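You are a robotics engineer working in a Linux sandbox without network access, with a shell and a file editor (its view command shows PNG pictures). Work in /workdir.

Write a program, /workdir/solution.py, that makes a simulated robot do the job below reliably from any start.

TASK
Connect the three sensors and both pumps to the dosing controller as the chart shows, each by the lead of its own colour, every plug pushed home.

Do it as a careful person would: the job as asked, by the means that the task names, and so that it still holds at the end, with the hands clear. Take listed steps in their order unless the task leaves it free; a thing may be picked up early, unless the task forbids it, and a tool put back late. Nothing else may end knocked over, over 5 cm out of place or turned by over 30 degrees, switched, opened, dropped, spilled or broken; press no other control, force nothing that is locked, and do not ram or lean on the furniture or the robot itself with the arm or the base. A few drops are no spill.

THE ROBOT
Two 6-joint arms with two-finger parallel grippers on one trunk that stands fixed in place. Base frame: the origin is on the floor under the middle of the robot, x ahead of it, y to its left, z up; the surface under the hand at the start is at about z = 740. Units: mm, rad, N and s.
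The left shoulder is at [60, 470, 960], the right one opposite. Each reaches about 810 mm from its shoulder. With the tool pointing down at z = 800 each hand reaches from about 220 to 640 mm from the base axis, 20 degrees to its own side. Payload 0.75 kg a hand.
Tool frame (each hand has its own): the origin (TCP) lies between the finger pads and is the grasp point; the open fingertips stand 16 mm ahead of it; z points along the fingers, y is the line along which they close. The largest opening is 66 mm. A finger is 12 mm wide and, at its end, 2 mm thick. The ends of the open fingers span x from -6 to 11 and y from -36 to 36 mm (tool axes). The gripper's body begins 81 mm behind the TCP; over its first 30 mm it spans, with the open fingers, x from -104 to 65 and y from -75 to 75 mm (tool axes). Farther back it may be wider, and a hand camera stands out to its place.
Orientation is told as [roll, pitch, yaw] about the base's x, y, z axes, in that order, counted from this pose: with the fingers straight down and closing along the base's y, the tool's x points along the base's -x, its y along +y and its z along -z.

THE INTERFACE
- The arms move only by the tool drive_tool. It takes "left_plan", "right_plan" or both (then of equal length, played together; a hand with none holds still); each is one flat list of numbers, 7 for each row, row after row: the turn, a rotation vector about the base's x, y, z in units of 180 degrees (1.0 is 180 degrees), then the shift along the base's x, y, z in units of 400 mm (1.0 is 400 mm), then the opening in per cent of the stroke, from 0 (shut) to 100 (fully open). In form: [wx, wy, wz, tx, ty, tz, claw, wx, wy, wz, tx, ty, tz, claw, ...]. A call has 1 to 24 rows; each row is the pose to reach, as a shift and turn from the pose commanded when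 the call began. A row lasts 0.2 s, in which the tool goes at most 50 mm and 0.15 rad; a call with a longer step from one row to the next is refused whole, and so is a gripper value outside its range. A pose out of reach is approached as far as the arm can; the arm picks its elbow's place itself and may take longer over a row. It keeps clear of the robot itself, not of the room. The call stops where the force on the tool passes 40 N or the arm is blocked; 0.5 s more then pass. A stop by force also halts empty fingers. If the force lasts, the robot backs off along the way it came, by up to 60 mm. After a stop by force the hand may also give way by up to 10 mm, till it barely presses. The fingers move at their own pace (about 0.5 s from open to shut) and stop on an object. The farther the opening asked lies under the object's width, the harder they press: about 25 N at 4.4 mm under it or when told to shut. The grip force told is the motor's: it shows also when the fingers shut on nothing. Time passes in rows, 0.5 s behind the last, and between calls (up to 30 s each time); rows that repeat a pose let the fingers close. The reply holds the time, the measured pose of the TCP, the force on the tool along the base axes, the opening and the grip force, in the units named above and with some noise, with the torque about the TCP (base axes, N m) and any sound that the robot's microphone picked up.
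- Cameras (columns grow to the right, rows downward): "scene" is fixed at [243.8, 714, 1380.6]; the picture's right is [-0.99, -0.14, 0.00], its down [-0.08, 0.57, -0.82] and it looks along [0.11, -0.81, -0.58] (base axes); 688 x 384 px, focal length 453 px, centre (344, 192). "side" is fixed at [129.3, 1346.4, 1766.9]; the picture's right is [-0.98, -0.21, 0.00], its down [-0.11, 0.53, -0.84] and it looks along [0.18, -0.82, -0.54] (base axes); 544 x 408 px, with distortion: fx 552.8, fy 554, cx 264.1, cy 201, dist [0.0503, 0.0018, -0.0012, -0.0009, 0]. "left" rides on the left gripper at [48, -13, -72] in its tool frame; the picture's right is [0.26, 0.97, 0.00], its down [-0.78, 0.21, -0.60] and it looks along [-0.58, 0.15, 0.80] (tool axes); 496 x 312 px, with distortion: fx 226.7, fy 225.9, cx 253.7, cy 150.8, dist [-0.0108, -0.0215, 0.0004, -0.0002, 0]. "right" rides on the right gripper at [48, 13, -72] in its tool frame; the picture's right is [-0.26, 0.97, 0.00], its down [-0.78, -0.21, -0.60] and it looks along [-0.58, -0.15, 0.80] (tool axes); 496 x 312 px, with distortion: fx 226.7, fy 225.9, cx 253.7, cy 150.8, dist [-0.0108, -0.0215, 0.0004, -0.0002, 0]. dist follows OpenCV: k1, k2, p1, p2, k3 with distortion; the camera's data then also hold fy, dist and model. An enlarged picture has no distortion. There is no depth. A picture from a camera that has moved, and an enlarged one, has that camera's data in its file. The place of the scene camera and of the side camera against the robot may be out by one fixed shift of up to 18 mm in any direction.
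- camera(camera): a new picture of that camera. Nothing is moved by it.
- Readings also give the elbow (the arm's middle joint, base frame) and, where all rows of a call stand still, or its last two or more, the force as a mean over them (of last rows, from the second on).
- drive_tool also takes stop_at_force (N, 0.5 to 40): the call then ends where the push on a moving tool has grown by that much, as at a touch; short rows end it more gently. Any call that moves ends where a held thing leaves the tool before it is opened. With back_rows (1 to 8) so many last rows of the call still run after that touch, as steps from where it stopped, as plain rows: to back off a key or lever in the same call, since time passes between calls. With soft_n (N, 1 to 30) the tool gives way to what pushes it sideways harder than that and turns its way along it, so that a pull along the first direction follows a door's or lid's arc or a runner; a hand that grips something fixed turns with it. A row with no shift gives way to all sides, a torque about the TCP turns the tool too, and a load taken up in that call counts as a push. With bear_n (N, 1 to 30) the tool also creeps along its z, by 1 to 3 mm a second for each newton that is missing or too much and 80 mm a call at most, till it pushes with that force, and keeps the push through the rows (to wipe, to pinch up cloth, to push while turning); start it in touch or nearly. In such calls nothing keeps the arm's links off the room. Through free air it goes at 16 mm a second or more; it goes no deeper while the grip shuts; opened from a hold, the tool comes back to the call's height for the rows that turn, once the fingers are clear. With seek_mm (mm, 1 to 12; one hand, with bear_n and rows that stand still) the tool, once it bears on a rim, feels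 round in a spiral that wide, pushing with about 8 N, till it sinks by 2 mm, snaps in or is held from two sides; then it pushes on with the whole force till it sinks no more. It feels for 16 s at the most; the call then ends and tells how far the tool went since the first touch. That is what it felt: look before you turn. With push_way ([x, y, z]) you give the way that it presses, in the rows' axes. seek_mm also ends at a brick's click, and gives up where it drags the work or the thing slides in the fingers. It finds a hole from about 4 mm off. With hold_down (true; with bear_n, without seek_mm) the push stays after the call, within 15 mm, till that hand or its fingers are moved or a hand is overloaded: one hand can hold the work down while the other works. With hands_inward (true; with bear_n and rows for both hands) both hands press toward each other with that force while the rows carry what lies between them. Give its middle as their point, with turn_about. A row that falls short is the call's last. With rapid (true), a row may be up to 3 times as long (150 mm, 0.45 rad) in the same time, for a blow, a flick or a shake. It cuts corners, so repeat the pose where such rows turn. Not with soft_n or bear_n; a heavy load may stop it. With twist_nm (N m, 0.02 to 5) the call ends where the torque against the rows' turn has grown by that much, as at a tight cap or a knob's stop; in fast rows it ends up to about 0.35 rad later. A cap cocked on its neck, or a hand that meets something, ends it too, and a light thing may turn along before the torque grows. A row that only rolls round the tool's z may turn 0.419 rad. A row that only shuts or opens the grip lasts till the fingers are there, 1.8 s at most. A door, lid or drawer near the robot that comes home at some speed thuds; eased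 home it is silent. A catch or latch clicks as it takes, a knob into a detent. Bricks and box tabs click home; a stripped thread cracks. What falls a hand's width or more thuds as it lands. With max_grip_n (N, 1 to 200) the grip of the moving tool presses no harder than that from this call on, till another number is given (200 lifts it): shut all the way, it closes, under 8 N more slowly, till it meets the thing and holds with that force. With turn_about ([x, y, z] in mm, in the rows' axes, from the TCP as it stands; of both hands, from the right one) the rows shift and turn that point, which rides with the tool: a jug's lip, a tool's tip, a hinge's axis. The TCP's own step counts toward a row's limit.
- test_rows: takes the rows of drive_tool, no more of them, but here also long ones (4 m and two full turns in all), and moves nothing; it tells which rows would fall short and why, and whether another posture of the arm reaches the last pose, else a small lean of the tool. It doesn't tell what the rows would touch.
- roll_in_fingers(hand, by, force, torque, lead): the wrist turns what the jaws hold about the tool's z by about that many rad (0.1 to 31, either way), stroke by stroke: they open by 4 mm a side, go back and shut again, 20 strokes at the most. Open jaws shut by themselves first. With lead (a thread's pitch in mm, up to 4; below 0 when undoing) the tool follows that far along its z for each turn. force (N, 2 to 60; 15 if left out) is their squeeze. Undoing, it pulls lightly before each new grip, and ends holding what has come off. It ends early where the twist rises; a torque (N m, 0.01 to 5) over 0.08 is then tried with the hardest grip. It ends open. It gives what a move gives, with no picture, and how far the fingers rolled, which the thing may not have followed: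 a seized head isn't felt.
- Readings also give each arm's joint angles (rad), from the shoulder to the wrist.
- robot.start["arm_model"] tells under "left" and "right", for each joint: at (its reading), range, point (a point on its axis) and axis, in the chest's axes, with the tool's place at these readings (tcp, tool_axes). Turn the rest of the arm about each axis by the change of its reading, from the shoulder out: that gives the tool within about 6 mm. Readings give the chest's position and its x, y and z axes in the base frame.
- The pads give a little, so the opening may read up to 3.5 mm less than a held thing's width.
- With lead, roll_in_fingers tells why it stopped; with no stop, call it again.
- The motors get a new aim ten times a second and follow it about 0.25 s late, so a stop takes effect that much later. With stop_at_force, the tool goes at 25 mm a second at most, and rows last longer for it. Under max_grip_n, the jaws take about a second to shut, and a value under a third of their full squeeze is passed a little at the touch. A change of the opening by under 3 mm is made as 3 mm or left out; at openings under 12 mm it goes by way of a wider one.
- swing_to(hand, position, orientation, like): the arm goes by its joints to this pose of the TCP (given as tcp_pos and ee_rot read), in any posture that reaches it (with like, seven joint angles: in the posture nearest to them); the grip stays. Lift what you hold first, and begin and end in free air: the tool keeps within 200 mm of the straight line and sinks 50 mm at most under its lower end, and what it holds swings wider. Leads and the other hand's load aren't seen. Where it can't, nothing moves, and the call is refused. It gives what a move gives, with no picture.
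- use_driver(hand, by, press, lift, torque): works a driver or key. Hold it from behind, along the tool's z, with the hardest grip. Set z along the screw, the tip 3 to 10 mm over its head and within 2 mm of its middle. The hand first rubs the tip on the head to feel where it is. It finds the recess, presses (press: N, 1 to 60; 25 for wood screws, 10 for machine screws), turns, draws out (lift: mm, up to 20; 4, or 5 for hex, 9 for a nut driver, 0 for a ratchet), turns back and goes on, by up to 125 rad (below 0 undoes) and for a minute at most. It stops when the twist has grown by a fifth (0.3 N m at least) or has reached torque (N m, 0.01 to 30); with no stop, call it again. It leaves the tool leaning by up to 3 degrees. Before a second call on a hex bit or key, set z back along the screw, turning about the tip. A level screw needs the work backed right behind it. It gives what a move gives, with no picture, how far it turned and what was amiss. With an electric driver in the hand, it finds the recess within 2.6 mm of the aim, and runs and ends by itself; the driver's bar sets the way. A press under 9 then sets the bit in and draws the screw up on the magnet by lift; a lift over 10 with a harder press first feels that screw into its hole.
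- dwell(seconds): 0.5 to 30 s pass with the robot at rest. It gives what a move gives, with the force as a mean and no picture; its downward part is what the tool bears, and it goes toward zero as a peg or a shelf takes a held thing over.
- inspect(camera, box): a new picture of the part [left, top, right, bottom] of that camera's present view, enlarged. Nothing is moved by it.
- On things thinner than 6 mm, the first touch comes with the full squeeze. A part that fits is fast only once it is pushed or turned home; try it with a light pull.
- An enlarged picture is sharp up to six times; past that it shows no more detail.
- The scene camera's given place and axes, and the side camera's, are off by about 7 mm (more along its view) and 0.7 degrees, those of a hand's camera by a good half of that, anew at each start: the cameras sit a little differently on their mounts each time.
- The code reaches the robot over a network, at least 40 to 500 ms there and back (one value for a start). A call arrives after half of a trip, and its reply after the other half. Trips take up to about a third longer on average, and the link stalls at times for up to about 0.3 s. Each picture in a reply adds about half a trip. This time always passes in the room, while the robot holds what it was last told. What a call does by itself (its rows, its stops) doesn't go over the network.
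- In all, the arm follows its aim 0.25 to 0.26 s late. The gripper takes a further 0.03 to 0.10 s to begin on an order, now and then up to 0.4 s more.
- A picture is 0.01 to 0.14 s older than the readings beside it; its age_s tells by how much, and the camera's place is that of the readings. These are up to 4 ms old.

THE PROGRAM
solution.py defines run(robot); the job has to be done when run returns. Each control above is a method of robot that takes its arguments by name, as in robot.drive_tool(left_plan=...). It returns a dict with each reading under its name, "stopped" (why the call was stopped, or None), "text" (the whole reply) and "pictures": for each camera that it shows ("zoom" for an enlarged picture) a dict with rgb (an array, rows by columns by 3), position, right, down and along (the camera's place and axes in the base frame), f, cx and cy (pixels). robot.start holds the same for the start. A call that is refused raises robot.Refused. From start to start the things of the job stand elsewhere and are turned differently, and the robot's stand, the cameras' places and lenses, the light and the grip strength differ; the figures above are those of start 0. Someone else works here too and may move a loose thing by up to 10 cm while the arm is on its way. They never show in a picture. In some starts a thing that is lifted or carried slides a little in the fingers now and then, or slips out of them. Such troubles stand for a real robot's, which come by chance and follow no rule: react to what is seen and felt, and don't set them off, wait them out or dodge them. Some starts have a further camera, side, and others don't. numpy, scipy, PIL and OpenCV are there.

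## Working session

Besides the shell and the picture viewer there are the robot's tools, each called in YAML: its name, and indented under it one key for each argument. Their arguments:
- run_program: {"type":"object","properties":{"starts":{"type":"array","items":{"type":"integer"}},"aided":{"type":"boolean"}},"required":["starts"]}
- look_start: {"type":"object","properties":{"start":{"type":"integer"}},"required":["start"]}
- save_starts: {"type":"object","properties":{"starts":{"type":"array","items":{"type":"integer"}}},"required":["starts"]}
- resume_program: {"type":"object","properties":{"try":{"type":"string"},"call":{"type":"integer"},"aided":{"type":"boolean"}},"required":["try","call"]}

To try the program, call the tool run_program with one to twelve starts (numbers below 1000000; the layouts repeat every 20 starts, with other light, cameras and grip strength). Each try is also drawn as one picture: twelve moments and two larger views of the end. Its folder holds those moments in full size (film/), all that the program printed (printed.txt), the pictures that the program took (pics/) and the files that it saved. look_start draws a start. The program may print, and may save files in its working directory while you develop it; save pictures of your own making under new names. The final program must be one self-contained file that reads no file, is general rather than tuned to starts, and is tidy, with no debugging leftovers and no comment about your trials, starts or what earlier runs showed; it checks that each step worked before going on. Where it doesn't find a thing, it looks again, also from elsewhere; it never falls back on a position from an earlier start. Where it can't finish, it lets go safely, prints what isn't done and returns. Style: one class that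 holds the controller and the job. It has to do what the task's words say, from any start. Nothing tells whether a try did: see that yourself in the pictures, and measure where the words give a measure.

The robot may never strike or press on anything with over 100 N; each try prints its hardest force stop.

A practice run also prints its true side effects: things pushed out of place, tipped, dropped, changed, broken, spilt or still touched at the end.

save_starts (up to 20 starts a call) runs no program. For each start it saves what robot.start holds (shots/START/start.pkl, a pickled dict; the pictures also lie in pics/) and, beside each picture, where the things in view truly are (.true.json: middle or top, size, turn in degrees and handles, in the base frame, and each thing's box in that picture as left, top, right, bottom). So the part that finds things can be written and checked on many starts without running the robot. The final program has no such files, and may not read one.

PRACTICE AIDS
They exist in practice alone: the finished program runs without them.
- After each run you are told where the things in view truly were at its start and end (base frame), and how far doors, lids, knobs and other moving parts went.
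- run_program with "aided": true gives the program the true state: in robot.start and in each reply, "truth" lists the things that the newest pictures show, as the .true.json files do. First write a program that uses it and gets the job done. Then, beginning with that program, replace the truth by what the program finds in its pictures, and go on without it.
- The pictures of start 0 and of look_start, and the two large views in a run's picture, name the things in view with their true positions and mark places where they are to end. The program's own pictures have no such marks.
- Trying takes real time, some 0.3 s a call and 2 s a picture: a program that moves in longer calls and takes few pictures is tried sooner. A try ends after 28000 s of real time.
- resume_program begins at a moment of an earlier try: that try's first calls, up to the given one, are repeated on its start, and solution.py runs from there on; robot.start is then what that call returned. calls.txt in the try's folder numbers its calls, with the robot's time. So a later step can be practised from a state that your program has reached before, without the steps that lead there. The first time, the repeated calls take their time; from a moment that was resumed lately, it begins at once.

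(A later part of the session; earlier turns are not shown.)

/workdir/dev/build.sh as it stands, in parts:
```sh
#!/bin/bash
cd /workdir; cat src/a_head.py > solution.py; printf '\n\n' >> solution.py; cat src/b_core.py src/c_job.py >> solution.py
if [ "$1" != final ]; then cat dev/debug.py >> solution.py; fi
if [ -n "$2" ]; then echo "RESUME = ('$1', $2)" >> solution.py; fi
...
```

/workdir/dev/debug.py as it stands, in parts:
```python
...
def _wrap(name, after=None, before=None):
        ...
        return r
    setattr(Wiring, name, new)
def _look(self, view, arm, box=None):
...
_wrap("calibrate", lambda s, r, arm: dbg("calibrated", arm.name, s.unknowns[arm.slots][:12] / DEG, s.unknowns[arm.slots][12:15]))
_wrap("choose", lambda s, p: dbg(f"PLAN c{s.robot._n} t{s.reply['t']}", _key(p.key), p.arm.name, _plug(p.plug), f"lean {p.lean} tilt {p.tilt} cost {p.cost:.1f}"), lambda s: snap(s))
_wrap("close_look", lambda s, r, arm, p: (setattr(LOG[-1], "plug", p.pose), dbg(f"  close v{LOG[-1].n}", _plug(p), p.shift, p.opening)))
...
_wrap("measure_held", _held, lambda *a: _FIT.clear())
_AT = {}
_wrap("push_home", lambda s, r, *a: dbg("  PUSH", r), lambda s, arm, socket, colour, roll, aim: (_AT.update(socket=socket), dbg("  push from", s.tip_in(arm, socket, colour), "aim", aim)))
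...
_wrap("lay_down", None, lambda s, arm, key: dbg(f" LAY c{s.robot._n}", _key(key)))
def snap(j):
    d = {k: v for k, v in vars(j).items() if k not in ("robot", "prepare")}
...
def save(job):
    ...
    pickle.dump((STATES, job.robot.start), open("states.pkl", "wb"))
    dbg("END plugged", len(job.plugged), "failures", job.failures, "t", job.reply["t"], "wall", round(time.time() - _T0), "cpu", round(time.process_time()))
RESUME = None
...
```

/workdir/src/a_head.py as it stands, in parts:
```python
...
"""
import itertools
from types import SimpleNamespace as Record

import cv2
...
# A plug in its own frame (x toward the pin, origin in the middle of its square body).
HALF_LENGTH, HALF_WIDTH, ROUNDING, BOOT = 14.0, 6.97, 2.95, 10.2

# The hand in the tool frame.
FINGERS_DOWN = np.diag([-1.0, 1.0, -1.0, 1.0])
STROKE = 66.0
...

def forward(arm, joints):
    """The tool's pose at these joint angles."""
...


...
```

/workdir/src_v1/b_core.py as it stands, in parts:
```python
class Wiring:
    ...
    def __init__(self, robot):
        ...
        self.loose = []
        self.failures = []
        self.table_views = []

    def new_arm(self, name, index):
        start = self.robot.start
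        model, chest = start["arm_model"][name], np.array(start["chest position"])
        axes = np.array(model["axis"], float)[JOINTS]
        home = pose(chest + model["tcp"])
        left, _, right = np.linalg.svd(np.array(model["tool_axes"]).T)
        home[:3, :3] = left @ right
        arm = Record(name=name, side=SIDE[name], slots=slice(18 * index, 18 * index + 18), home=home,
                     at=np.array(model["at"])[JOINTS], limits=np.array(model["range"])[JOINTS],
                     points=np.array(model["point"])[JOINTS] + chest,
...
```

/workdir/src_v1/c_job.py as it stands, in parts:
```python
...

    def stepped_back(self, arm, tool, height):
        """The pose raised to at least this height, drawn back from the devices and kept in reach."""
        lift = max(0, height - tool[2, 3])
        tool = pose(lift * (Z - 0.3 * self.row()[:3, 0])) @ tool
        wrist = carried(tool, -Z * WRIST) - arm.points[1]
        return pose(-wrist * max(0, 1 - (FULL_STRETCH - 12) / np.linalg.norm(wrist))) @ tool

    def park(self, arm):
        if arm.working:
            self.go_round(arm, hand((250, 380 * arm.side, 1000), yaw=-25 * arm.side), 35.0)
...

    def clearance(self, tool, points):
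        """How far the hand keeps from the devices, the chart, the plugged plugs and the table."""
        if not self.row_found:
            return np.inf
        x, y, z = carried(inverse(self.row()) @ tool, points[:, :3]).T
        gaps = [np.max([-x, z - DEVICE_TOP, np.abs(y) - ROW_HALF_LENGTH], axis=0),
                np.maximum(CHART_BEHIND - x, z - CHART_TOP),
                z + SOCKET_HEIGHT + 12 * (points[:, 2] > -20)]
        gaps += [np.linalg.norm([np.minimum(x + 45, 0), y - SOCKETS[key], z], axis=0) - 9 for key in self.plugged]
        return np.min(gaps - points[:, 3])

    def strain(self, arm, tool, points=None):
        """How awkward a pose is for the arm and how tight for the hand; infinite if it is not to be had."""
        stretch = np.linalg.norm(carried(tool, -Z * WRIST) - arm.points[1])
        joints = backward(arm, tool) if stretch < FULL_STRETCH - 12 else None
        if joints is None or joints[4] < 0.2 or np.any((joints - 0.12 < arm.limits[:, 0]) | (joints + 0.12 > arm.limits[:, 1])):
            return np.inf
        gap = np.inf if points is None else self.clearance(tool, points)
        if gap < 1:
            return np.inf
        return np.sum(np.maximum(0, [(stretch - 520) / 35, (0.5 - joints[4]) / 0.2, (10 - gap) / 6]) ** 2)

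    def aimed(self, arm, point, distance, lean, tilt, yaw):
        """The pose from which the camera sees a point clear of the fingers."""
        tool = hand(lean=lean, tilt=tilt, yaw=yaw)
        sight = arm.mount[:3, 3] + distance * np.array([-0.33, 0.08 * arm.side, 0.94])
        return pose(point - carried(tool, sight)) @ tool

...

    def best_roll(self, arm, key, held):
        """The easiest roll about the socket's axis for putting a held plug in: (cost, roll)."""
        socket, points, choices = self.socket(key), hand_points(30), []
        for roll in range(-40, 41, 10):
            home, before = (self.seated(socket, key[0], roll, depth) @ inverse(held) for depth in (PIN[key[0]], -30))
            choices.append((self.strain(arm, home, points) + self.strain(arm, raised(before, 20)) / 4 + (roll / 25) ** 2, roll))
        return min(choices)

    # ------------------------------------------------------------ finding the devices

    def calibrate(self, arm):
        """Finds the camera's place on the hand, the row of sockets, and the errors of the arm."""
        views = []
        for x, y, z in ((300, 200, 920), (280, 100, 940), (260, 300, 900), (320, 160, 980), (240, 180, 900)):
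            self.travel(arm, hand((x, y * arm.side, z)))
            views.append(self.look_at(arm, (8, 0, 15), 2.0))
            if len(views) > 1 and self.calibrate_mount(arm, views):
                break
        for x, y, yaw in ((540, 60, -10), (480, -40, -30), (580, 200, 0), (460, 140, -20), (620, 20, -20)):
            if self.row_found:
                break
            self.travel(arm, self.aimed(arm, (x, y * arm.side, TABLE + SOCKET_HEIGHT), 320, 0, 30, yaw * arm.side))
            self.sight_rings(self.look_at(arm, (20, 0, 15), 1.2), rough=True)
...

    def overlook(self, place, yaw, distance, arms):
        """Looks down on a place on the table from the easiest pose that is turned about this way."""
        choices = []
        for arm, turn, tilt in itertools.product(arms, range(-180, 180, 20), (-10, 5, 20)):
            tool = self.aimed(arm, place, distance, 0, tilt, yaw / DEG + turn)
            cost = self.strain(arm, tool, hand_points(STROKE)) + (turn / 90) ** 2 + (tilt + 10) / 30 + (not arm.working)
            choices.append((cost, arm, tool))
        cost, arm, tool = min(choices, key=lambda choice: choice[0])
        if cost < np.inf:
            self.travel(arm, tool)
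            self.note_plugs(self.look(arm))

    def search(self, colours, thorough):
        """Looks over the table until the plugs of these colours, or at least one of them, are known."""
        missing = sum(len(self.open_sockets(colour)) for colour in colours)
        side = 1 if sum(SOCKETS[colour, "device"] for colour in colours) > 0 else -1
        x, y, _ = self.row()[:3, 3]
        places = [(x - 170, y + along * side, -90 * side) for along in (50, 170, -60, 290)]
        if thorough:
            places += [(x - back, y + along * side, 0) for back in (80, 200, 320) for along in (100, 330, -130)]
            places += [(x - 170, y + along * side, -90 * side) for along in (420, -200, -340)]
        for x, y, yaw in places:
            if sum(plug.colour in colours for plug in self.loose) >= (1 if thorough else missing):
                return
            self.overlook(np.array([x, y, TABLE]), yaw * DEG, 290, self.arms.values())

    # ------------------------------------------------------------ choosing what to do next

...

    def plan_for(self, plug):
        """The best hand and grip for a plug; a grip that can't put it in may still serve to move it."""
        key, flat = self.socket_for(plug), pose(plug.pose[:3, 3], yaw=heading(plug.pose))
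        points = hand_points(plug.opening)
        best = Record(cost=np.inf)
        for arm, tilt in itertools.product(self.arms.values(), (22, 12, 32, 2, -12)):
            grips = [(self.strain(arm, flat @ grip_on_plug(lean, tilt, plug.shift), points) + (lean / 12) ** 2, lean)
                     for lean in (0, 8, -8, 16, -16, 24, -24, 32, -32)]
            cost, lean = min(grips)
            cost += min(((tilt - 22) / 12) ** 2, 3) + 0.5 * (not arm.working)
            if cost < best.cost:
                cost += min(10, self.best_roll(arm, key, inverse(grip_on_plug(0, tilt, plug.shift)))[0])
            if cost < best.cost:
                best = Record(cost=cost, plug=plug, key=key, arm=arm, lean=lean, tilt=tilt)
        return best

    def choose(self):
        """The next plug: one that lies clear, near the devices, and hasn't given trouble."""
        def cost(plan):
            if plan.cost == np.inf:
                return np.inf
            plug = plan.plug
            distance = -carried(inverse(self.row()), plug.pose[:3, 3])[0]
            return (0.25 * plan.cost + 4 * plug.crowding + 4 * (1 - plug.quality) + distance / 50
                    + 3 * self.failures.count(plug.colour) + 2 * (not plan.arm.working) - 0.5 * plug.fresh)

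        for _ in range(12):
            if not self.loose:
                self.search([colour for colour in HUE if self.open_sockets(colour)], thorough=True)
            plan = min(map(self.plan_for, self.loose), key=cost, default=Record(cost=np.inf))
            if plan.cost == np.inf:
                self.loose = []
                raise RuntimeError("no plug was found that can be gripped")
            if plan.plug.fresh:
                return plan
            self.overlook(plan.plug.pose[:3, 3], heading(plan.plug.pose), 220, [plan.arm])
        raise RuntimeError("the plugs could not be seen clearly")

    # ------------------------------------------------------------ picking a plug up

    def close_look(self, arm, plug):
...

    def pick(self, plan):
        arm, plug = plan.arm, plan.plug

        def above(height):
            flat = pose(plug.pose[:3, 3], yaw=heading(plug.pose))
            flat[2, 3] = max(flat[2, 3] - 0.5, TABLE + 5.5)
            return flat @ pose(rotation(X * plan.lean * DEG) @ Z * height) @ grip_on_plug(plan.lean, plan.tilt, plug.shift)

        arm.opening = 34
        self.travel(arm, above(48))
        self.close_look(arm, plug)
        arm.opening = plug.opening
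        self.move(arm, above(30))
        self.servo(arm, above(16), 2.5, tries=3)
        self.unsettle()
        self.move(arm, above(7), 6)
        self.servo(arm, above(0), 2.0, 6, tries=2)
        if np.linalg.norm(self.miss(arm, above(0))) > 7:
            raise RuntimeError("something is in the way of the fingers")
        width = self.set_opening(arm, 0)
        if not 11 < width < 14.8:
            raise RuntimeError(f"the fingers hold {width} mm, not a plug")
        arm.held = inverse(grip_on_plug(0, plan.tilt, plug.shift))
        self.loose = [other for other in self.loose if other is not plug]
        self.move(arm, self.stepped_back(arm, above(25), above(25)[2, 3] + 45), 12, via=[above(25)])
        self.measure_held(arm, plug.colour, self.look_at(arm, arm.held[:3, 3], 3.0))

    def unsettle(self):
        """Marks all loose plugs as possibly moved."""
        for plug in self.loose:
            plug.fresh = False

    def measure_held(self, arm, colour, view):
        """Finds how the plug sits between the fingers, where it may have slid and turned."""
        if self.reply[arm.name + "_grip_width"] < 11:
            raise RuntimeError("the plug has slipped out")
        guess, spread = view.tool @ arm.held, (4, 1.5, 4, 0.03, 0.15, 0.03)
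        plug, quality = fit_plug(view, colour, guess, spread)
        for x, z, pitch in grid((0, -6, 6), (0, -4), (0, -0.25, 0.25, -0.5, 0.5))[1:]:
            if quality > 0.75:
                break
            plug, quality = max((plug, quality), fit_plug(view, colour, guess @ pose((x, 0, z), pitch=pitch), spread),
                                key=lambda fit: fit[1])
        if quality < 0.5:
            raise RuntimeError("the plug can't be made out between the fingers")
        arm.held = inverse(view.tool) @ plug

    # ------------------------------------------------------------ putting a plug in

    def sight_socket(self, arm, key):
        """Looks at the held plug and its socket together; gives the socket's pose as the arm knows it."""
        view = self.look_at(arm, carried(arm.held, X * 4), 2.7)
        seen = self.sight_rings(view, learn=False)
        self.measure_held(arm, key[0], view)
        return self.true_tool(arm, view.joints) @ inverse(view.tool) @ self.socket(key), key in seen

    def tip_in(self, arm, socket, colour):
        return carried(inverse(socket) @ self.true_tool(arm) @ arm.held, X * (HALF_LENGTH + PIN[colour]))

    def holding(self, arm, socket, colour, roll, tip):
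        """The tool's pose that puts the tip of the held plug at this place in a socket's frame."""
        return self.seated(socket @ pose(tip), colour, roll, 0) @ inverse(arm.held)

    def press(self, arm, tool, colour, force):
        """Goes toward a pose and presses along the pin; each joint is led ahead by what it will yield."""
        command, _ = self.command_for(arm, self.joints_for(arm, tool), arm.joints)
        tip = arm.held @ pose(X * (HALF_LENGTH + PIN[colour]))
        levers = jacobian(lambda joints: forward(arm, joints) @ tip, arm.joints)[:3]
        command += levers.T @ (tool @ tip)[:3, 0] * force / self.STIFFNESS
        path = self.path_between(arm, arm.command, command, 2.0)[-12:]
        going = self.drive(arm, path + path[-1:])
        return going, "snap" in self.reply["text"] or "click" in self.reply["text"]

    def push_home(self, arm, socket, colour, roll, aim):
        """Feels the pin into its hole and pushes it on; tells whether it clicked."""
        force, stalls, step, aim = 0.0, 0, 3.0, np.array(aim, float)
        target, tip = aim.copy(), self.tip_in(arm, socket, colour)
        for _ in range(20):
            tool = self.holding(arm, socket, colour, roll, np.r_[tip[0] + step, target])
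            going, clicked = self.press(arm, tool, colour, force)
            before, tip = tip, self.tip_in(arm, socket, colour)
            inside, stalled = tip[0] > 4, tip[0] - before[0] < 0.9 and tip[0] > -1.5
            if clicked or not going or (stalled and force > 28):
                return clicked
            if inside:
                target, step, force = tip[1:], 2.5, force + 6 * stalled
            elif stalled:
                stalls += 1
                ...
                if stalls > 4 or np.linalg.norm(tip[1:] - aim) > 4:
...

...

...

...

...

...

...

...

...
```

run_program:
  starts: [11]

```text
start 11: the program ran to its end; ended at 4 s after 14 calls; force stops 0; side effects: none; picture: runs/013_start11/film.png
truly, at the start (base frame, mm): blue lead middle [277.0, 37.0, 743.0]; blue plug middle [247.0, -99.0, 747.0], turned -121.0 degrees; blue plug middle [287.0, -102.0, 747.0], turned -92.0 degrees; yellow lead middle [400.0, 38.0, 744.0]; yellow plug middle [337.0, -83.0, 747.0], turned 82.0 degrees; yellow plug middle [375.0, -96.0, 747.0], turned 44.0 degrees; green lead middle [377.0, 130.0, 743.0]; green plug middle [366.0, -9.0, 747.0], turned 95.0 degrees; green plug middle [406.0, -7.0, 747.0], turned -85.0 degrees; purple lead middle [290.0, -321.0, 743.0]; purple plug middle [249.0, -190.0, 747.0], turned -23.0 degrees; purple plug middle [288.0, -183.0, 747.0], turned -15.0 degrees; red lead middle [429.0, -363.0, 743.0]; red plug middle [400.0, -234.0, 747.0], turned 114.0 degrees; red plug middle [439.0, -224.0, 747.0], turned 92.0 degrees
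truly, at the end (base frame, mm): blue lead middle [277.0, 37.0, 743.0]; blue plug middle [247.0, -99.0, 747.0], turned -121.0 degrees; blue plug middle [287.0, -102.0, 747.0], turned -92.0 degrees; yellow lead middle [400.0, 38.0, 744.0]; yellow plug middle [337.0, -83.0, 747.0], turned 82.0 degrees; yellow plug middle [375.0, -96.0, 747.0], turned 44.0 degrees; green lead middle [377.0, 130.0, 743.0]; green plug middle [366.0, -9.0, 747.0], turned 95.0 degrees; green plug middle [406.0, -7.0, 747.0], turned -85.0 degrees; purple lead middle [290.0, -321.0, 743.0]; purple plug middle [249.0, -190.0, 747.0], turned -23.0 degrees; purple plug middle [288.0, -183.0, 747.0], turned -15.0 degrees; red lead middle [429.0, -363.0, 743.0]; red plug middle [400.0, -234.0, 747.0], turned 114.0 degrees; red plug middle [439.0, -224.0, 747.0], turned 92.0 degrees
66 215 8 -15.4 ('3', "the arm would meet the robot's body", '48.0')
66 205 16 -15.0 ('3', "the arm would meet the robot's body", '41.0')
66 205 24 -6.3 ('3', "the arm would meet the robot's body", '16.0')
66 197 24 -14.3 ('3', "the arm would meet the robot's body", '36.0')
66 197 32 -11.3 ('3', "the arm would meet the robot's body", '26.0')
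66 190 32 -18.3 ('3', "the arm would meet the robot's body", '39.0')
24 215 8 3.8 None
24 205 16 4.5 None
24 205 24 12.9 None
24 197 24 4.9 None
24 197 32 6.5 None
24 190 32 -0.5 ('3', "the arm would meet the robot's body", '4.0')
```

```bash
cd /workdir; cat runs/013*/printed.txt
```

```text
66 215 8 -15.4 ('3', "the arm would meet the robot's body", '48.0')
66 205 16 -15.0 ('3', "the arm would meet the robot's body", '41.0')
66 205 24 -6.3 ('3', "the arm would meet the robot's body", '16.0')
66 197 24 -14.3 ('3', "the arm would meet the robot's body", '36.0')
66 197 32 -11.3 ('3', "the arm would meet the robot's body", '26.0')
66 190 32 -18.3 ('3', "the arm would meet the robot's body", '39.0')
24 215 8 3.8 None
24 205 16 4.5 None
24 205 24 12.9 None
24 197 24 4.9 None
24 197 32 6.5 None
24 190 32 -0.5 ('3', "the arm would meet the robot's body", '4.0')
```

```bash
cd /workdir; python3 - <<'E'
c=open('src/c_job.py').read()
def sub(start,end,new):
    global c
    i=c.index(start); k=c.index(end,i) if end else len(c)
    c=c[:i]+new+c[k:]
sub('    def stepped_back','    def park','''    def stepped_back(self, arm, tool, height):
        """The pose raised to at least this height, drawn toward the open table and kept in reach."""
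        lift = max(0, height - tool[2, 3])
        inward = np.clip(((STAND_FRONT + self.row()[0, 3]) / 2 - tool[0, 3]) / 300, -0.3, 0.3)
        tool = pose(lift * (Z + inward * X)) @ tool
        wrist = carried(tool, -Z * WRIST) - arm.points[1]
        return pose(-wrist * max(0, 1 - (FULL_STRETCH - 12) / np.linalg.norm(wrist))) @ tool

''')
sub('    def clearance','    def aimed','''    def clearance(self, tool, points):
        """How far the hand keeps from the devices, the chart, the table, the stand and the plugged plugs."""
        if not self.row_found:
            return np.inf
        x, y, z = carried(inverse(self.row()) @ tool, points[:, :3]).T
        gaps = [np.max([-x, z - DEVICE_TOP, np.abs(y) - ROW_HALF_LENGTH], axis=0),
                np.maximum(CHART_BEHIND - x, z - CHART_TOP),
                z + SOCKET_HEIGHT + 12 * (points[:, 2] > -20),
                stand_gap(carried(tool, points[:, :3])) - 4]
        gaps += [np.linalg.norm([np.minimum(x + 45, 0), y - SOCKETS[key], z], axis=0) - 9 for key in self.plugged]
        return np.min(gaps - points[:, 3])

    def strain(self, arm, tool, points):
        """How awkward a pose is for the arm and how tight for the hand; infinite if it is not to be had."""
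        stretch = np.linalg.norm(carried(tool, -Z * WRIST) - arm.points[1])
        joints = backward(arm, tool) if stretch < FULL_STRETCH - 12 else None
        if joints is None or joints[4] < 0.2 or np.any(np.abs(joints - arm.middle) > arm.travel - 0.12):
            return np.inf
        gap = self.clearance(tool, points)
        if tool[0, 3] < STAND_FRONT + 150:
            as_read = forward(arm, joints - self.unknowns[arm.slots][:6])
            gap = min(gap, stand_gap(carried(as_read, points[:, :3])).min() - KEEP_OFF)
        if gap < 1:
            return np.inf
        return np.sum(np.maximum(0, [(stretch - 520) / 35, (0.5 - joints[4]) / 0.2, (10 - gap) / 6]) ** 2)

''')
sub('    def best_roll','    # ------------------------------------------------------------ finding the devices','''    def best_roll(self, arm, key, held):
        """The easiest roll about the socket's axis for putting a held plug in: (cost, roll)."""
        socket, points, choices = self.socket(key), hand_points(30), []
        for roll in range(-40, 41, 10):
            home, before = (self.seated(socket, key[0], roll, depth) @ inverse(held) for depth in (PIN[key[0]], -30))
            cost = self.strain(arm, home, points) + self.strain(arm, raised(before, 20), points) / 4
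            choices.append((cost + (roll / 25) ** 2, roll))
        return min(choices)

    def go_to_see(self, point, distance, stances):
        """Goes to the easiest stance (cost, arm, tilt, yaw) that has a point in view; gives its arm."""
        choices = []
        for cost, arm, tilt, yaw in stances:
            tool = self.aimed(arm, point, distance, 0, tilt, yaw)
            choices.append((cost + self.strain(arm, tool, hand_points(arm.opening)) + (not arm.working), arm, tool))
        cost, arm, tool = cheapest(choices)
        if cost == np.inf:
            return None
        self.travel(arm, tool)
        return arm

''')
sub('    def overlook','    # ------------------------------------------------------------ choosing','''    def overlook(self, place, yaw, distance, arms):
        """Looks down on a place on the table from the easiest pose that is turned about this way."""
        arm = self.go_to_see(place, distance, [((turn / 90) ** 2 + (tilt + 10) / 30, arm, tilt, yaw / DEG + turn)
                                               for arm in arms for turn in range(-180, 180, 20)
                                               for tilt in (-10, 5, 20)])
        if arm:
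            self.note_plugs(self.look(arm))

    def search(self, colours, thorough):
        """Looks over the table until the plugs of these colours, or at least one of them, are known."""
        missing = sum(len(self.open_sockets(colour)) for colour in colours)
        side = 1 if sum(SOCKETS[colour, "device"] for colour in colours) > 0 else -1
        x, y, _ = self.row()[:3, 3]
        places = [(x - 170, y + along * side, -90 * side) for along in (50, 170, -60, 290)]
        if thorough:
            places += [(x - back, y + along * side, 0) for back in (70, 200, 320) for along in (100, 330, -130)]
            places += [(x - 170, y + along * side, -90 * side) for along in (420, -200, -340)]
        for x, y, yaw in places:
            if sum(plug.colour in colours for plug in self.loose) >= (1 if thorough else missing):
                return
            self.overlook(np.array([max(x, STAND_FRONT + 50), y, TABLE]), (yaw + 55 * side * self.vain_searches) * DEG,
                          290 - 30 * self.vain_searches, self.arms.values())
        self.vain_searches += thorough and not self.loose

''')
sub('    def plan_for','    # ------------------------------------------------------------ picking','''    def plan_for(self, plug):
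        """The best hand and grip for a plug; a grip that can't put it in may still serve to move it."""
        key, flat = self.socket_for(plug), pose(plug.pose[:3, 3], yaw=heading(plug.pose))
        points = hand_points(plug.opening)
        best = Record(cost=np.inf, plug=plug, key=key, arm=None)
        for arm, tilt in itertools.product(self.arms.values(), (22, 12, 32, 2, -12)):
            grips = [(self.strain(arm, flat @ grip_on_plug(lean, tilt, plug.shift), points) + (lean / 12) ** 2, lean)
                     for lean in (0, 8, -8, 16, -16, 24, -24, 32, -32)]
            cost, lean = min(grips)
            cost += min(((tilt - 22) / 12) ** 2, 3) + 0.5 * (not arm.working) + self.failed_grips[key, arm.name, tilt]
            if cost < best.cost:
                cost += min(10, self.best_roll(arm, key, inverse(grip_on_plug(0, tilt, plug.shift)))[0])
            if cost < best.cost:
                best = Record(cost=cost, plug=plug, key=key, arm=arm, lean=lean, tilt=tilt)
        return best

    def choose(self):
        """The next plug: one that lies clear, near the devices, and hasn't given trouble."""
        def cost(plan):
            plug = plan.plug
            distance = -carried(inverse(self.row()), plug.pose[:3, 3])[0]
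            return (0.25 * min(plan.cost, 50) + 4 * plug.crowding + 4 * (1 - plug.quality) + distance / 50
                    + 3 * self.setbacks[plug.colour] + 2 * bool(plan.arm and not plan.arm.working) - 0.5 * plug.fresh)

        for _ in range(12):
            if not self.loose:
                self.search([colour for colour in HUE if self.open_sockets(colour)], thorough=True)
            if not self.loose:
                break
            plan = min(map(self.plan_for, self.loose), key=cost)
            plug = plan.plug
            if plug.fresh:
                return plan
            self.forget(plug)
            self.overlook(plug.pose[:3, 3], heading(plug.pose), 220, [plan.arm] if plan.arm else self.arms.values())
        raise RuntimeError("no loose plug was seen clearly")

    def forget(self, plug):
        self.loose = [other for other in self.loose if other is not plug]

''')
sub('    def pick(','    def unsettle','''    def pick(self, plan):
        arm, plug = plan.arm, plan.plug

        def above(height):
            flat = pose(plug.pose[:3, 3], yaw=heading(plug.pose))
            flat[2, 3] = max(flat[2, 3] - 0.5, TABLE + 5.5)
            return flat @ pose(rotation(X * plan.lean * DEG) @ Z * height) @ grip_on_plug(plan.lean, plan.tilt, plug.shift)

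        arm.opening = 32
        self.travel(arm, above(48))
        self.close_look(arm, plug)
        arm.opening = plug.opening
        self.snags[plug.colour] += 1
        self.lower(arm, above)
        width = self.set_opening(arm, 0)
        if not 11 < width < 14.8:
            raise RuntimeError(f"the fingers hold {width} mm, not a plug")
        arm.held = inverse(grip_on_plug(0, plan.tilt, plug.shift))
        self.forget(plug)
        self.move(arm, self.stepped_back(arm, above(25), above(25)[2, 3] + 45), 12, via=[above(25)])
        self.measure_held(arm, plug.colour, self.look_at(arm, arm.held[:3, 3], 3.0))
        self.snags[plug.colour] = 0

    def lower(self, arm, above):
        """Brings the open fingers down round a thing; `above` gives the pose at each height over it."""
        self.move(arm, above(30))
        self.servo(arm, above(16), 2.5, tries=3)
        self.unsettle()
        self.move(arm, above(7), 6)
        self.servo(arm, above(0), 2.0, 6, tries=2)
        if np.linalg.norm(self.miss(arm, above(0))) > 7:
            raise RuntimeError("something is in the way of the fingers")

''')
sub('    def measure_held','    # ------------------------------------------------------------ putting a plug in','''    def measure_held(self, arm, colour, view):
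        """Finds how the plug sits between the fingers, where it may have slid and turned."""
        if self.reply[arm.name + "_grip_width"] < 11:
            raise RuntimeError("the plug has slipped out")
        guess, spread = view.tool @ arm.held, (3, 1.2, 3, 0.03, 0.12, 0.03)
        plug, quality = fit_plug(view, colour, guess, spread)
        to_beat = quality + 0.08
        for x, z, pitch in grid((0, -6, 6), (0, -4), (0, -0.25, 0.25, -0.5, 0.5))[1:]:
            if quality > 0.68:
                break
            other, agreement = fit_plug(view, colour, guess @ pose((x, 0, z), pitch=pitch), spread)
            if agreement > max(quality, to_beat):
                plug, quality = other, agreement
        if quality < 0.45:
            raise RuntimeError("the plug can't be made out between the fingers")
        arm.held = inverse(view.tool) @ plug

    def tug(self, plug):
        """Draws a plug that is hard to get at into the open by its cord."""
        self.snags[plug.colour] = 0
        self.overlook(carried(plug.pose, -X * 110), heading(plug.pose), 290, self.arms.values())
        view, points, choices = self.table_views[0], hand_points(18), []
        for index, place in list(enumerate(cord_behind(view, plug)))[3::2]:
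            beside = carried(place, grid((-8, 0, 8), (-12, -9, -6, 6, 9, 12), (0,)))
            crowding = sampled(view.cords, project(view, beside)[None]).mean()
            for arm, turn, lean in itertools.product(self.arms.values(), (0, np.pi), (0, 8, -8)):
                tool = raised(place, 1.5) @ pose(yaw=turn) @ grip_on_plug(lean, 0, 0)
                cost = self.strain(arm, tool, points) + index / 5 + 20 * crowding + abs(lean) / 8 + (not arm.working)
                choices.append((cost, arm, tool, 8 * index + 32))
        cost, arm, tool, length = cheapest(choices or [(np.inf, None, None, None)])
        if cost == np.inf:
            raise RuntimeError("the cord can't be gripped")
        goal = self.tug_goal(arm, plug, tool, length)
        arm.opening = 18
        self.travel(arm, raised(tool, 48))
        self.lower(arm, lambda height: raised(tool, height))
        if self.set_opening(arm, 0) < 1.5:
            raise RuntimeError("the fingers missed the cord")
        self.move(arm, raised(goal, 8), 15, via=[raised(tool, 15), raised(goal, 15)])
        self.release(arm)
        way = goal[:3, 3] - plug.pose[:3, 3]
        plug.pose = pose(way * [1, 1, 0] * max(0, 1 - length / np.linalg.norm(way))) @ plug.pose

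    def tug_goal(self, arm, plug, tool, length):
        """Where to take a cord that is gripped this far from its plug, without straining its other end."""
        def openness(place):
            return min(place[0] - STAND_FRONT, -carried(inverse(self.row()), place)[0], 100)

        start, points, choices = plug.pose[:3, 3], hand_points(30), [(np.inf, None)]
        anchors = [carried(self.socket(key), -X * 40) for key in self.plugged if key[0] == plug.colour]
        for shift in grid(range(-210, 211, 30), range(-210, 211, 30), (0,)):
            goal = pose(shift) @ tool
            way = (goal[:3, 3] - start) * [1, 1, 0]
            distance = np.linalg.norm(way)
            drawn = distance - length
            if drawn < 90 and all(np.linalg.norm(goal[:3, 3] - anchor) < CORD_LENGTH - length for anchor in anchors):
                gain = openness(start + way / max(distance, 1) * max(drawn, 25)) + min(drawn, 60) / 2
                choices.append((self.strain(arm, raised(goal, 8), points) * 3 + np.linalg.norm(shift) / 20 - gain, goal))
        cost, goal = cheapest(choices)
        if cost == np.inf:
            raise RuntimeError("there is no room to draw the cord")
        return goal

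''')
sub('    def sight_socket','    # ------------------------------------------------------------ putting a plug aside','''    def sight_socket(self, arm, key):
        """Looks at the held plug and its socket together; gives the socket's pose as the arm knows it."""
        view = self.look_at(arm, carried(arm.held, X * 4), 2.7)
        self.sight_rings(view, learn=False)
        self.measure_held(arm, key[0], view)
        return self.true_tool(arm, view.joints) @ inverse(view.tool) @ self.socket(key)

    def tip_of(self, arm, target):
        """Where the tip of the held plug is in the frame of the socket that it is to go into."""
        return carried(inverse(target.socket) @ self.true_tool(arm) @ arm.held, X * (HALF_LENGTH + PIN[target.colour]))

    def holding(self, arm, target, tip):
        """The tool's pose that puts the tip of the held plug at this place in the socket's frame."""
        return self.seated(target.socket @ pose(tip), target.colour, target.roll, 0) @ inverse(arm.held)

    def press(self, arm, target, tip, force, guided):
        """Goes toward a place and presses along the pin; tells whether the plug clicked.

        Each joint is led ahead by what it will yield to the force and, when the hole guides
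        the pin, by the friction that it meets on the straight way in.
        """
        tool = self.holding(arm, target, tip)
        start = self.joints_for(arm, pose(-3 * target.socket[:3, 0]) @ tool) if guided else arm.joints
        command, _ = self.command_for(arm, self.joints_for(arm, tool), start)
        point = arm.held @ pose(X * (HALF_LENGTH + PIN[target.colour]))
        levers = jacobian(lambda joints: forward(arm, joints) @ point, arm.joints)[:3]
        command += levers.T @ target.socket[:3, 0] * force / self.STIFFNESS
        path = self.path_between(arm, arm.command, command, 2.5)[-12:]
        self.drive(arm, path + path[-1:])
        if self.reply[arm.name + "_grip_width"] < 11:
            raise RuntimeError("the plug has slipped out")
        return "snap" in self.reply["text"] or "click" in self.reply["text"]

    def push_home(self, arm, target, aim):
        """Feels the pin into its hole and pushes it on to the end; tells whether it got there."""
        home, stalls, tip = PIN[target.colour], 0, self.tip_of(arm, target)
        for _ in range(16):
            depth, off = tip[0], tip[1:] - aim
            if depth < 1.2:
                push = (3.5 + 2 * stalls, *(aim - 0.5 * off * bool(stalls))), 0, False
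            elif depth < 3.5 and stalls % 2 and np.linalg.norm(off) > 0.7:
                push = (depth + 2, *(aim - 0.5 * off)), 3, False
            elif depth < home - 5.5:
                push = (depth + 3, *aim), 6 + 4 * stalls, True
            else:
                push = (depth + 1.5, *aim), 13 + 4 * stalls, True
            clicked = self.press(arm, target, *push)
            tip = self.tip_of(arm, target)
            if clicked:
                self.press(arm, target, (tip[0] + 1, *aim), 12, True)
                return True
            stalls = 0 if tip[0] - depth > 2.5 else stalls + (tip[0] - depth < 1)
            if stalls > 1 and tip[0] > home - 0.3:
                return True
            if stalls > (2 if tip[0] < 1.2 else 3) or np.linalg.norm(tip[1:] - aim) > 4:
                return False
        return False

    def insert(self, arm, key, roll):
        """Brings the held plug to a socket and pushes it home."""
        target = Record(socket=self.socket(key), colour=key[0], roll=roll)
        self.travel(arm, self.holding(arm, target, (-42, 0, 30)), 20)
        self.sight_rings(self.look_at(arm, (0, 0, 15), 1.4))
        target.socket = self.socket(key)
        self.move(arm, self.holding(arm, target, (-26, 0, 3)), 15)
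        for aim in np.array([(0, 0.3), (0, 0.3), (0, 0.3), (0.8, 1.0), (-0.8, -0.6)]):
            for depth in (-17, -8):
                self.move(arm, self.holding(arm, target, (depth, *aim)))
            held = arm.held
            target.socket = self.sight_socket(arm, key)
            if np.linalg.norm(change_between(held, arm.held) * [1, 1, 1, 30, 30, 30]) > 3.5:
                if self.best_roll(arm, key, arm.held)[0] == np.inf:
                    raise RuntimeError("the plug has turned too far in the fingers")
                continue
            self.move(arm, self.holding(arm, target, (-2.5, *aim)))
            home = self.push_home(arm, target, aim)
            self.ease_off(arm)
            if home:
                return
            self.move(arm, self.holding(arm, target, (-10, *self.tip_of(arm, target)[1:])), 4)
        raise RuntimeError("the plug does not go in")

    def ease_off(self, arm):
        """Takes the push off the arm, where it stands."""
        self.drive(arm, self.path_between(arm, arm.command, arm.joints + arm.lag[:, 0], 8.0)[-20:])

    def release(self, arm):
        """Opens the fingers and draws them straight back."""
        self.set_opening(arm, 30)
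        arm.held = None
        clear = self.true_tool(arm) @ pose(-Z * 30)
        self.move(arm, self.stepped_back(arm, clear, clear[2, 3] + 25), 15, via=[clear])

    def connect(self, plan):
        arm, key = plan.arm, plan.key
        self.pick(plan)
        cost, roll = self.best_roll(arm, key, arm.held)
        if cost > 10:
            self.lay_down(arm, key)
            return
        self.insert(arm, key, roll)
        self.plugged[key] = roll
        self.release(arm)
        gap = self.gap_seen(arm, key)
        if gap is not None:
            self.put_right(key, gap)

    # ------------------------------------------------------------ making sure that a plug is home

    def gap_seen(self, arm, key):
        """How far a plug stands out of its socket: infinite if the socket is empty, None if unclear."""
        view = self.look_at(arm, carried(inverse(self.true_tool(arm)) @ self.socket(key), -X * 8), 2.2)
        ring = self.sight_rings(view).get(key, 0)
        home = self.seated(self.socket(key), key[0], self.plugged[key], PIN[key[0]])
        fits = [(*fit_plug(view, key[0], home @ pose(-X * back, roll=roll), (3, 0.5, 0.5, 0.2, 0.02, 0.02)), back)
                for back in (0, 5, 10) for roll in (0, 0.5, -0.5)]
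        plug, quality, _ = max(fits, key=lambda fit: fit[1] - fit[2] / 100)
        if ring and quality > 0.45:
            return -(inverse(home) @ plug)[0, 3]
        return np.inf if ring > 40 else None

    def put_right(self, key, gap):
        """Pushes a plug on that stands out of its socket, or notes that it has come out."""
        if gap == np.inf:
            del self.plugged[key]
        elif gap > GAP_ALLOWED:
            self.push_again(key, gap)

    def push_again(self, key, gap):
        """Takes hold of a plug in its socket and pushes it home."""
        grips = [(arm, inverse(grip_on_plug(0, tilt, 0))) for arm in self.arms.values() for tilt in (22, 12, 32)]
        cost, roll, arm, held = cheapest([(*self.best_roll(arm, key, held), arm, held) for arm, held in grips])
        if cost == np.inf:
            raise RuntimeError("the plug can't be reached")
        depth = PIN[key[0]] - gap

        def above(height):
            return self.seated(self.socket(key), key[0], roll, depth) @ inverse(held) @ pose(-Z * height)

        arm.opening = 28
        self.travel(arm, above(48))
        self.sight_rings(self.look_at(arm, (0, 0, 50), 1.6))
        self.lower(arm, above)
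        width = self.set_opening(arm, 0)
        if width < 11:
            del self.plugged[key]
        elif width < 14.8:
            arm.held, self.plugged[key] = held, roll
            target = Record(socket=self.socket(key), colour=key[0], roll=roll)
            target.socket = target.socket @ pose(self.tip_of(arm, target) - X * depth)
            self.push_home(arm, target, np.zeros(2))
            self.ease_off(arm)
        self.release(arm)

    def check(self, key):
        """Looks at a plug, from other sides if need be, and puts it right; tells whether it was home."""
        for turn in (0, 40, -40):
            arm = self.go_to_see(self.socket(key)[:3, 3], 165,
                                 [(abs(aside) / 20 + abs(tilt - 22) / 10, arm, tilt, turn + aside)
                                  for arm in self.arms.values() for tilt in (22, 32, 12) for aside in (0, 20, -20)])
            gap = self.gap_seen(arm, key) if arm else None
            if gap is not None:
                self.put_right(key, gap)
                return gap <= GAP_ALLOWED
        self.push_again(key, 2.0)
        return key in self.plugged

''')
sub('    def expect_plug',None,'''    def expect_plug(self, colour, place):
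        self.loose.append(Record(colour=colour, pose=place, quality=0.8, fresh=False, crowding=0, shift=0, opening=28))

    def put_back(self, arm, key):
        """Draws the held plug away from the sockets and lays it down."""
        tool = self.true_tool(arm)
        back = 20 * self.row()[:3, 0] * (carried(inverse(self.row()), tool[:3, 3])[0] > -70)
        self.move(arm, self.stepped_back(arm, pose(-back) @ tool, 815), 10, via=[pose(-back) @ tool])
        self.lay_down(arm, key)

    def let_go(self, key):
        """After a step that failed: puts down whatever a hand holds, and lifts the hand clear."""
        self.unsettle()
        for arm in self.arms.values():
            if arm.held is not None and key not in self.plugged:
                if self.reply[arm.name + "_grip_width"] > 11 and self.attempt(self.put_back, arm, key):
                    continue
                if arm.held is not None:
                    place = self.true_tool(arm) @ arm.held
                    self.expect_plug(key[0], pose((*place[:2, 3], TABLE + 7), yaw=heading(place)))
            if arm.opening == 0 or self.true_tool(arm)[2, 3] < TABLE + 65:
                self.attempt(self.release, arm)

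    # ------------------------------------------------------------ the job

    def attempt(self, step, *arguments):
        """Runs a step; gives False, and prints why, if it goes wrong."""
        try:
            return step(*arguments) is not False
        except (RuntimeError, ValueError, self.robot.Refused) as trouble:
            print(f"{step.__name__.replace('_', ' ')}: {trouble}")
            return False

    def prepare(self):
        for arm, colours in (("left", ("blue", "yellow", "green")), ("right", ("purple", "red"))):
            self.calibrate(self.arms[arm])
            self.search(colours, thorough=False)

    def next_plug(self):
        """Connects one more plug, or at least brings one to a better place."""
        plan = self.choose()
        if plan.arm is None or self.snags[plan.plug.colour] > 1:
            self.setbacks[plan.plug.colour] += 0.5
            worked = self.attempt(self.tug, plan.plug)
        else:
            worked = self.attempt(self.connect, plan)
            self.failed_grips[plan.key, plan.arm.name, plan.tilt] += 2 * (not worked)
        if not worked:
            self.setbacks[plan.plug.colour] += 1
            self.let_go(plan.key)

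    def check_all(self):
        """Looks at every plug; gives those that were not home."""
        side = 1 if self.arms["left"].working else -1
        doubtful = []
        for key in sorted(self.plugged, key=lambda key: -side * SOCKETS[key]):
            if not self.attempt(self.check, key):
                doubtful.append(key)
                self.let_go(key)
        return doubtful

    def work(self):
        """Connects the plugs and looks them over, until all are home; gives those that are not."""
        steps, doubtful = 0, []
        for _ in range(5):
            while len(self.plugged) < len(SOCKETS) and steps < 40 and self.vain_searches < 3:
                steps += 1
                self.attempt(self.next_plug)
            doubtful = self.check_all()
            if not doubtful:
                break
        return [key for key in SOCKETS if key not in self.plugged or key in doubtful]

    def run(self):
        ready = any(self.attempt(self.prepare) for _ in range(3))
        left = self.work() if ready else list(SOCKETS)
        for arm in self.arms.values():
            self.attempt(self.park, arm)
        for colour, end in left:
            print(f"not done: the {colour} lead is not home in the {DEVICE[colour] if end == 'device' else end}")
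        if not left:
            print("all ten plugs are home")


def run(robot):
    Wiring(robot).run()
''')
open('src/c_job.py','w').write(c)

b=open('src/b_core.py').read()
b=b.replace('''        self.failures = []
        self.table_views = []
''','''        self.table_views = []
        self.vain_searches = 0
        self.setbacks, self.snags, self.failed_grips = Counter(), Counter(), Counter()
''')
b=b.replace('''        home = pose(chest + model["tcp"])
''','''        lowest, highest = np.array(model["range"])[JOINTS].T
        home = pose(chest + model["tcp"])
''').replace('''at=np.array(model["at"])[JOINTS], limits=np.array(model["range"])[JOINTS],''','''at=np.array(model["at"])[JOINTS], middle=(highest + lowest) / 2, travel=(highest - lowest) / 2,''')
open('src/b_core.py','w').write(b)
a=open('src/a_head.py').read()
a=a.replace('import itertools\n','import itertools\nfrom collections import Counter\n')
a=a.replace('''HALF_LENGTH, HALF_WIDTH, ROUNDING, BOOT = 14.0, 6.97, 2.95, 10.2
''','''HALF_LENGTH, HALF_WIDTH, ROUNDING, BOOT = 14.0, 6.97, 2.95, 10.2
CORD_LENGTH = 460.0
GAP_ALLOWED = 0.9
''')
a=a.replace('''def forward(arm, joints):''','''def cheapest(choices):
    return min(choices, key=lambda choice: choice[0])


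def forward(arm, joints):''')
open('src/a_head.py','w').write(a)

d=open('dev/debug.py').read()
i=d.index('_AT = {}'); k=d.index('def snap')
d=d[:i]+'''_wrap("push_home", lambda s, r, *a: dbg("  PUSH", r), lambda s, arm, target, aim: dbg("  push from", s.tip_of(arm, target), "aim", aim))
_wrap("press", lambda s, r, arm, target, tip, force, guided: dbg(f"   press c{s.robot._n} f{force:.0f}{'g' * guided} want", np.array(tip), "tip", s.tip_of(arm, target), "F", s.reply[arm.name + "_ft_force"]))
_wrap("insert", None, lambda s, arm, key, roll: (snap(s), dbg(f" INSERT c{s.robot._n}", _key(key), "roll", roll)))
def _home(s, r, arm, key):
    v = LOG[-1]; p, q = max(_FIT, key=lambda f: f[1]); v.plug = p; d = inverse(s.seated(s.socket(key), key[0], s.plugged[key], PIN[key[0]])) @ p
    dbg(f" HOME v{v.n}", _key(key), r if r is None else round(r, 1), f"q{q:.2f} ring {getattr(v, 'seen', {}).get(key)}", d[:3, 3], rotation_vector(d[:3, :3]) / DEG)
_wrap("gap_seen", _home, lambda *a: _FIT.clear())
for _n in ("pick", "connect", "go_round", "let_go", "prepare", "check", "next_plug", "release", "put_back"): _wrap(_n)
_wrap("lay_down", None, lambda s, arm, key: dbg(f" LAY c{s.robot._n}", _key(key)))
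_wrap("push_again", None, lambda s, key, gap: dbg(f" AGAIN c{s.robot._n}", _key(key), round(gap, 1)))
_wrap("tug", None, lambda s, p: dbg(f" TUG c{s.robot._n}", _plug(p)))
_wrap("tug_goal", lambda s, g, arm, p, tool, length: dbg("  tug", arm.name, tool[:3, 3], "to", g[:3, 3], "length", length))
_wrap("check_all", None, lambda s: (snap(s), dbg(f"CHECK c{s.robot._n} t{s.reply['t']}")))
'''+d[k:]
d=d.replace('''_key(p.key), p.arm.name, _plug(p.plug), f"lean {p.lean} tilt {p.tilt} cost {p.cost:.1f}")''','''_key(p.key), p.arm and p.arm.name, _plug(p.plug), p.arm and f"lean {p.lean} tilt {p.tilt} cost {p.cost:.1f}")''')
d=d.replace('"failures", job.failures','"setbacks", dict(+job.setbacks), "calls", job.robot._n')
d=d.replace("    setattr(Wiring, name, new)","    new.__name__ = name; setattr(Wiring, name, new)")
open('dev/debug.py','w').write(d)
E
dev/build.sh dev; python3 -m pyflakes solution.py 2>/dev/null | head; grep -n "limits\|min(choices, key" src/*.py
```

```text
src/a_head.py:113:    return min(choices, key=lambda choice: choice[0])
src/c_job.py:555:        place = min(choices, key=lambda choice: choice[0])[1]
```

```bash
cd /workdir; python3 - <<'E'
c=open('src/c_job.py').read()
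c=c.replace('''        way = goal[:3, 3] - plug.pose[:3, 3]
        plug.pose = pose(way * [1, 1, 0] * max(0, 1 - length / np.linalg.norm(way))) @ plug.pose
''','')
c=c.replace("place = min(choices, key=lambda choice: choice[0])[1]","place = cheapest(choices)[1]")
open('src/c_job.py','w').write(c)
E
cat > dev/fake.py <<'E'
exec(open('/workdir/dev/lib.py').read())
import time
class Fake:
    class Refused(Exception): pass
    def __init__(s,start):
        s.start=start; s._n=0; s.r={k:v for k,v in start.items() if k!='pictures'}; s.r['text']=''; s.r['stopped']=None
        s.P={n:pose(start[n+'_tcp_pos'],*start[n+'_ee_rot'])@FINGERS_DOWN for n in SIDE}
        s.M={n:inverse(s.P[n])@Wiring.camera_pose(start['pictures'][n]) for n in SIDE}
    def drive_tool(s,**k):
        s._n+=1
        for n in SIDE:
            if n+'_plan' in k:
                rows=np.array(k[n+'_plan']).reshape(-1,7); assert len(rows)<=24
                row=rows[-1]; s.P[n]=nudged(s.P[n],np.r_[row[3:6]*400,row[:3]*np.pi]); R=(s.P[n]@FINGERS_DOWN)[:3,:3]
                s.r[n+'_tcp_pos']=list(s.P[n][:3,3]); s.r[n+'_ee_rot']=[np.arctan2(R[2,1],R[2,2]),-np.arcsin(R[2,0]),np.arctan2(R[1,0],R[0,0])]
                s.r[n+'_grip_width']=max(12.9,row[6]*.66)
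        return dict(s.r)
    def inspect(s,camera,box):
        s._n+=1; C=s.P[camera]@s.M[camera]; p=s.start['pictures'][camera]; z=496/(box[2]-box[0])
        return dict(pictures=dict(zoom=dict(rgb=np.full((312,496,3),128,np.uint8),position=C[:3,3],right=C[:3,0],down=C[:3,1],along=C[:3,2],f=p['f']*z,cx=(p['cx']-box[0])*z,cy=(p['cy']-box[1])*z)))
def fake(run):
    j0,vs=load(run); j=Wiring(Fake(j0.robot.start)); j.unknowns=j0.unknowns; j.row_found=True
    for v in vs: v.arm=j.arms[v.arm.name]
    return j,vs
E
cat > dev/t5.py <<'E'
exec(open('/workdir/dev/fake.py').read())
j,vs=fake('010_start11')
t=time.time()
for x in (185,195,200,205,215,230,247,300,440,455,465):
    out=[]
    for y,h in ((-118,-90),(130,-110),(130,-70),(0,90)):
        p=Record(colour='blue',pose=pose((x,y,746.5),yaw=h*DEG),quality=1,fresh=True,crowding=0,shift=0,opening=28)
        b=j.plan_for(p); out.append(b.arm and (b.arm.name[0],b.lean,b.tilt,round(float(b.cost),1)))
    print(x,out)
print(time.time()-t)
v=[v for v in vs if v.kind=='overlook'][0]; j.note_plugs(v)
j.overlook=lambda *a:None
p=[p for p in j.loose if p.colour=='blue'][0]; print(p.pose[:3,3]); j.plugged={('blue','device'):0}
old=j.tug_goal
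def tg(arm,plug,tool,length):
    g=old(arm,plug,tool,length); print(arm.name,tool[:3,3],g[:3,3],length); return g
j.tug_goal=tg
t=time.time(); j.tug(p); print(time.time()-t, j.robot._n)
j.plugged={k:0 for k in SOCKETS}
t=time.time(); print(j.check_all(), time.time()-t, j.robot._n)
E
python3 dev/t5.py
```

```text
185 [None, None, None, None]
195 [('l', -32, 32, 9.1), ('l', -16, 32, 4.9), ('l', -32, 12, 10.1), ('l', 32, 12, 12.9)]
200 [('l', -24, 22, 6.1), ('l', -16, 22, 3.0), ('l', -32, 22, 8.6), ('l', 24, 12, 7.9)]
205 [('l', -24, 22, 5.6), ('l', -16, 22, 2.1), ('l', -24, 12, 6.8), ('l', 16, 12, 6.3)]
215 [('l', -16, 22, 3.0), ('l', -8, 22, 2.1), ('l', -24, 22, 4.5), ('l', 16, 12, 4.7)]
230 [('l', -8, 22, 2.2), ('l', -8, 22, 0.8), ('l', -16, 22, 2.4), ('l', 8, 12, 3.0)]
247 [('l', -8, 22, 1.8), ('l', 0, 22, 0.3), ('l', -16, 22, 2.2), ('l', 8, 12, 3.4)]
300 [('l', 0, 32, 1.4), ('l', 0, 22, 0.3), ('l', -8, 22, 1.2), ('l', -8, 12, 3.3)]
440 [('l', 32, 32, 10.2), ('l', 24, -12, 17.0), ('l', 24, 12, 5.9), ('r', -24, 12, 15.0)]
455 [('r', 32, -12, 21.5), ('l', 32, -12, 20.2), ('l', 32, 22, 8.2), ('r', -32, 12, 17.9)]
465 [None, None, ('l', 32, 22, 10.3), None]
2.6872777938842773
[243.11 -95.96 745.91]
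right [247.79 -40.96 754.5 ] [337.79 -10.96 754.5 ] 56
0.2411038875579834 10
[] 7.330549478530884 183
```

```bash
cd /workdir; dev/build.sh dev
```

```text
(no output)
```

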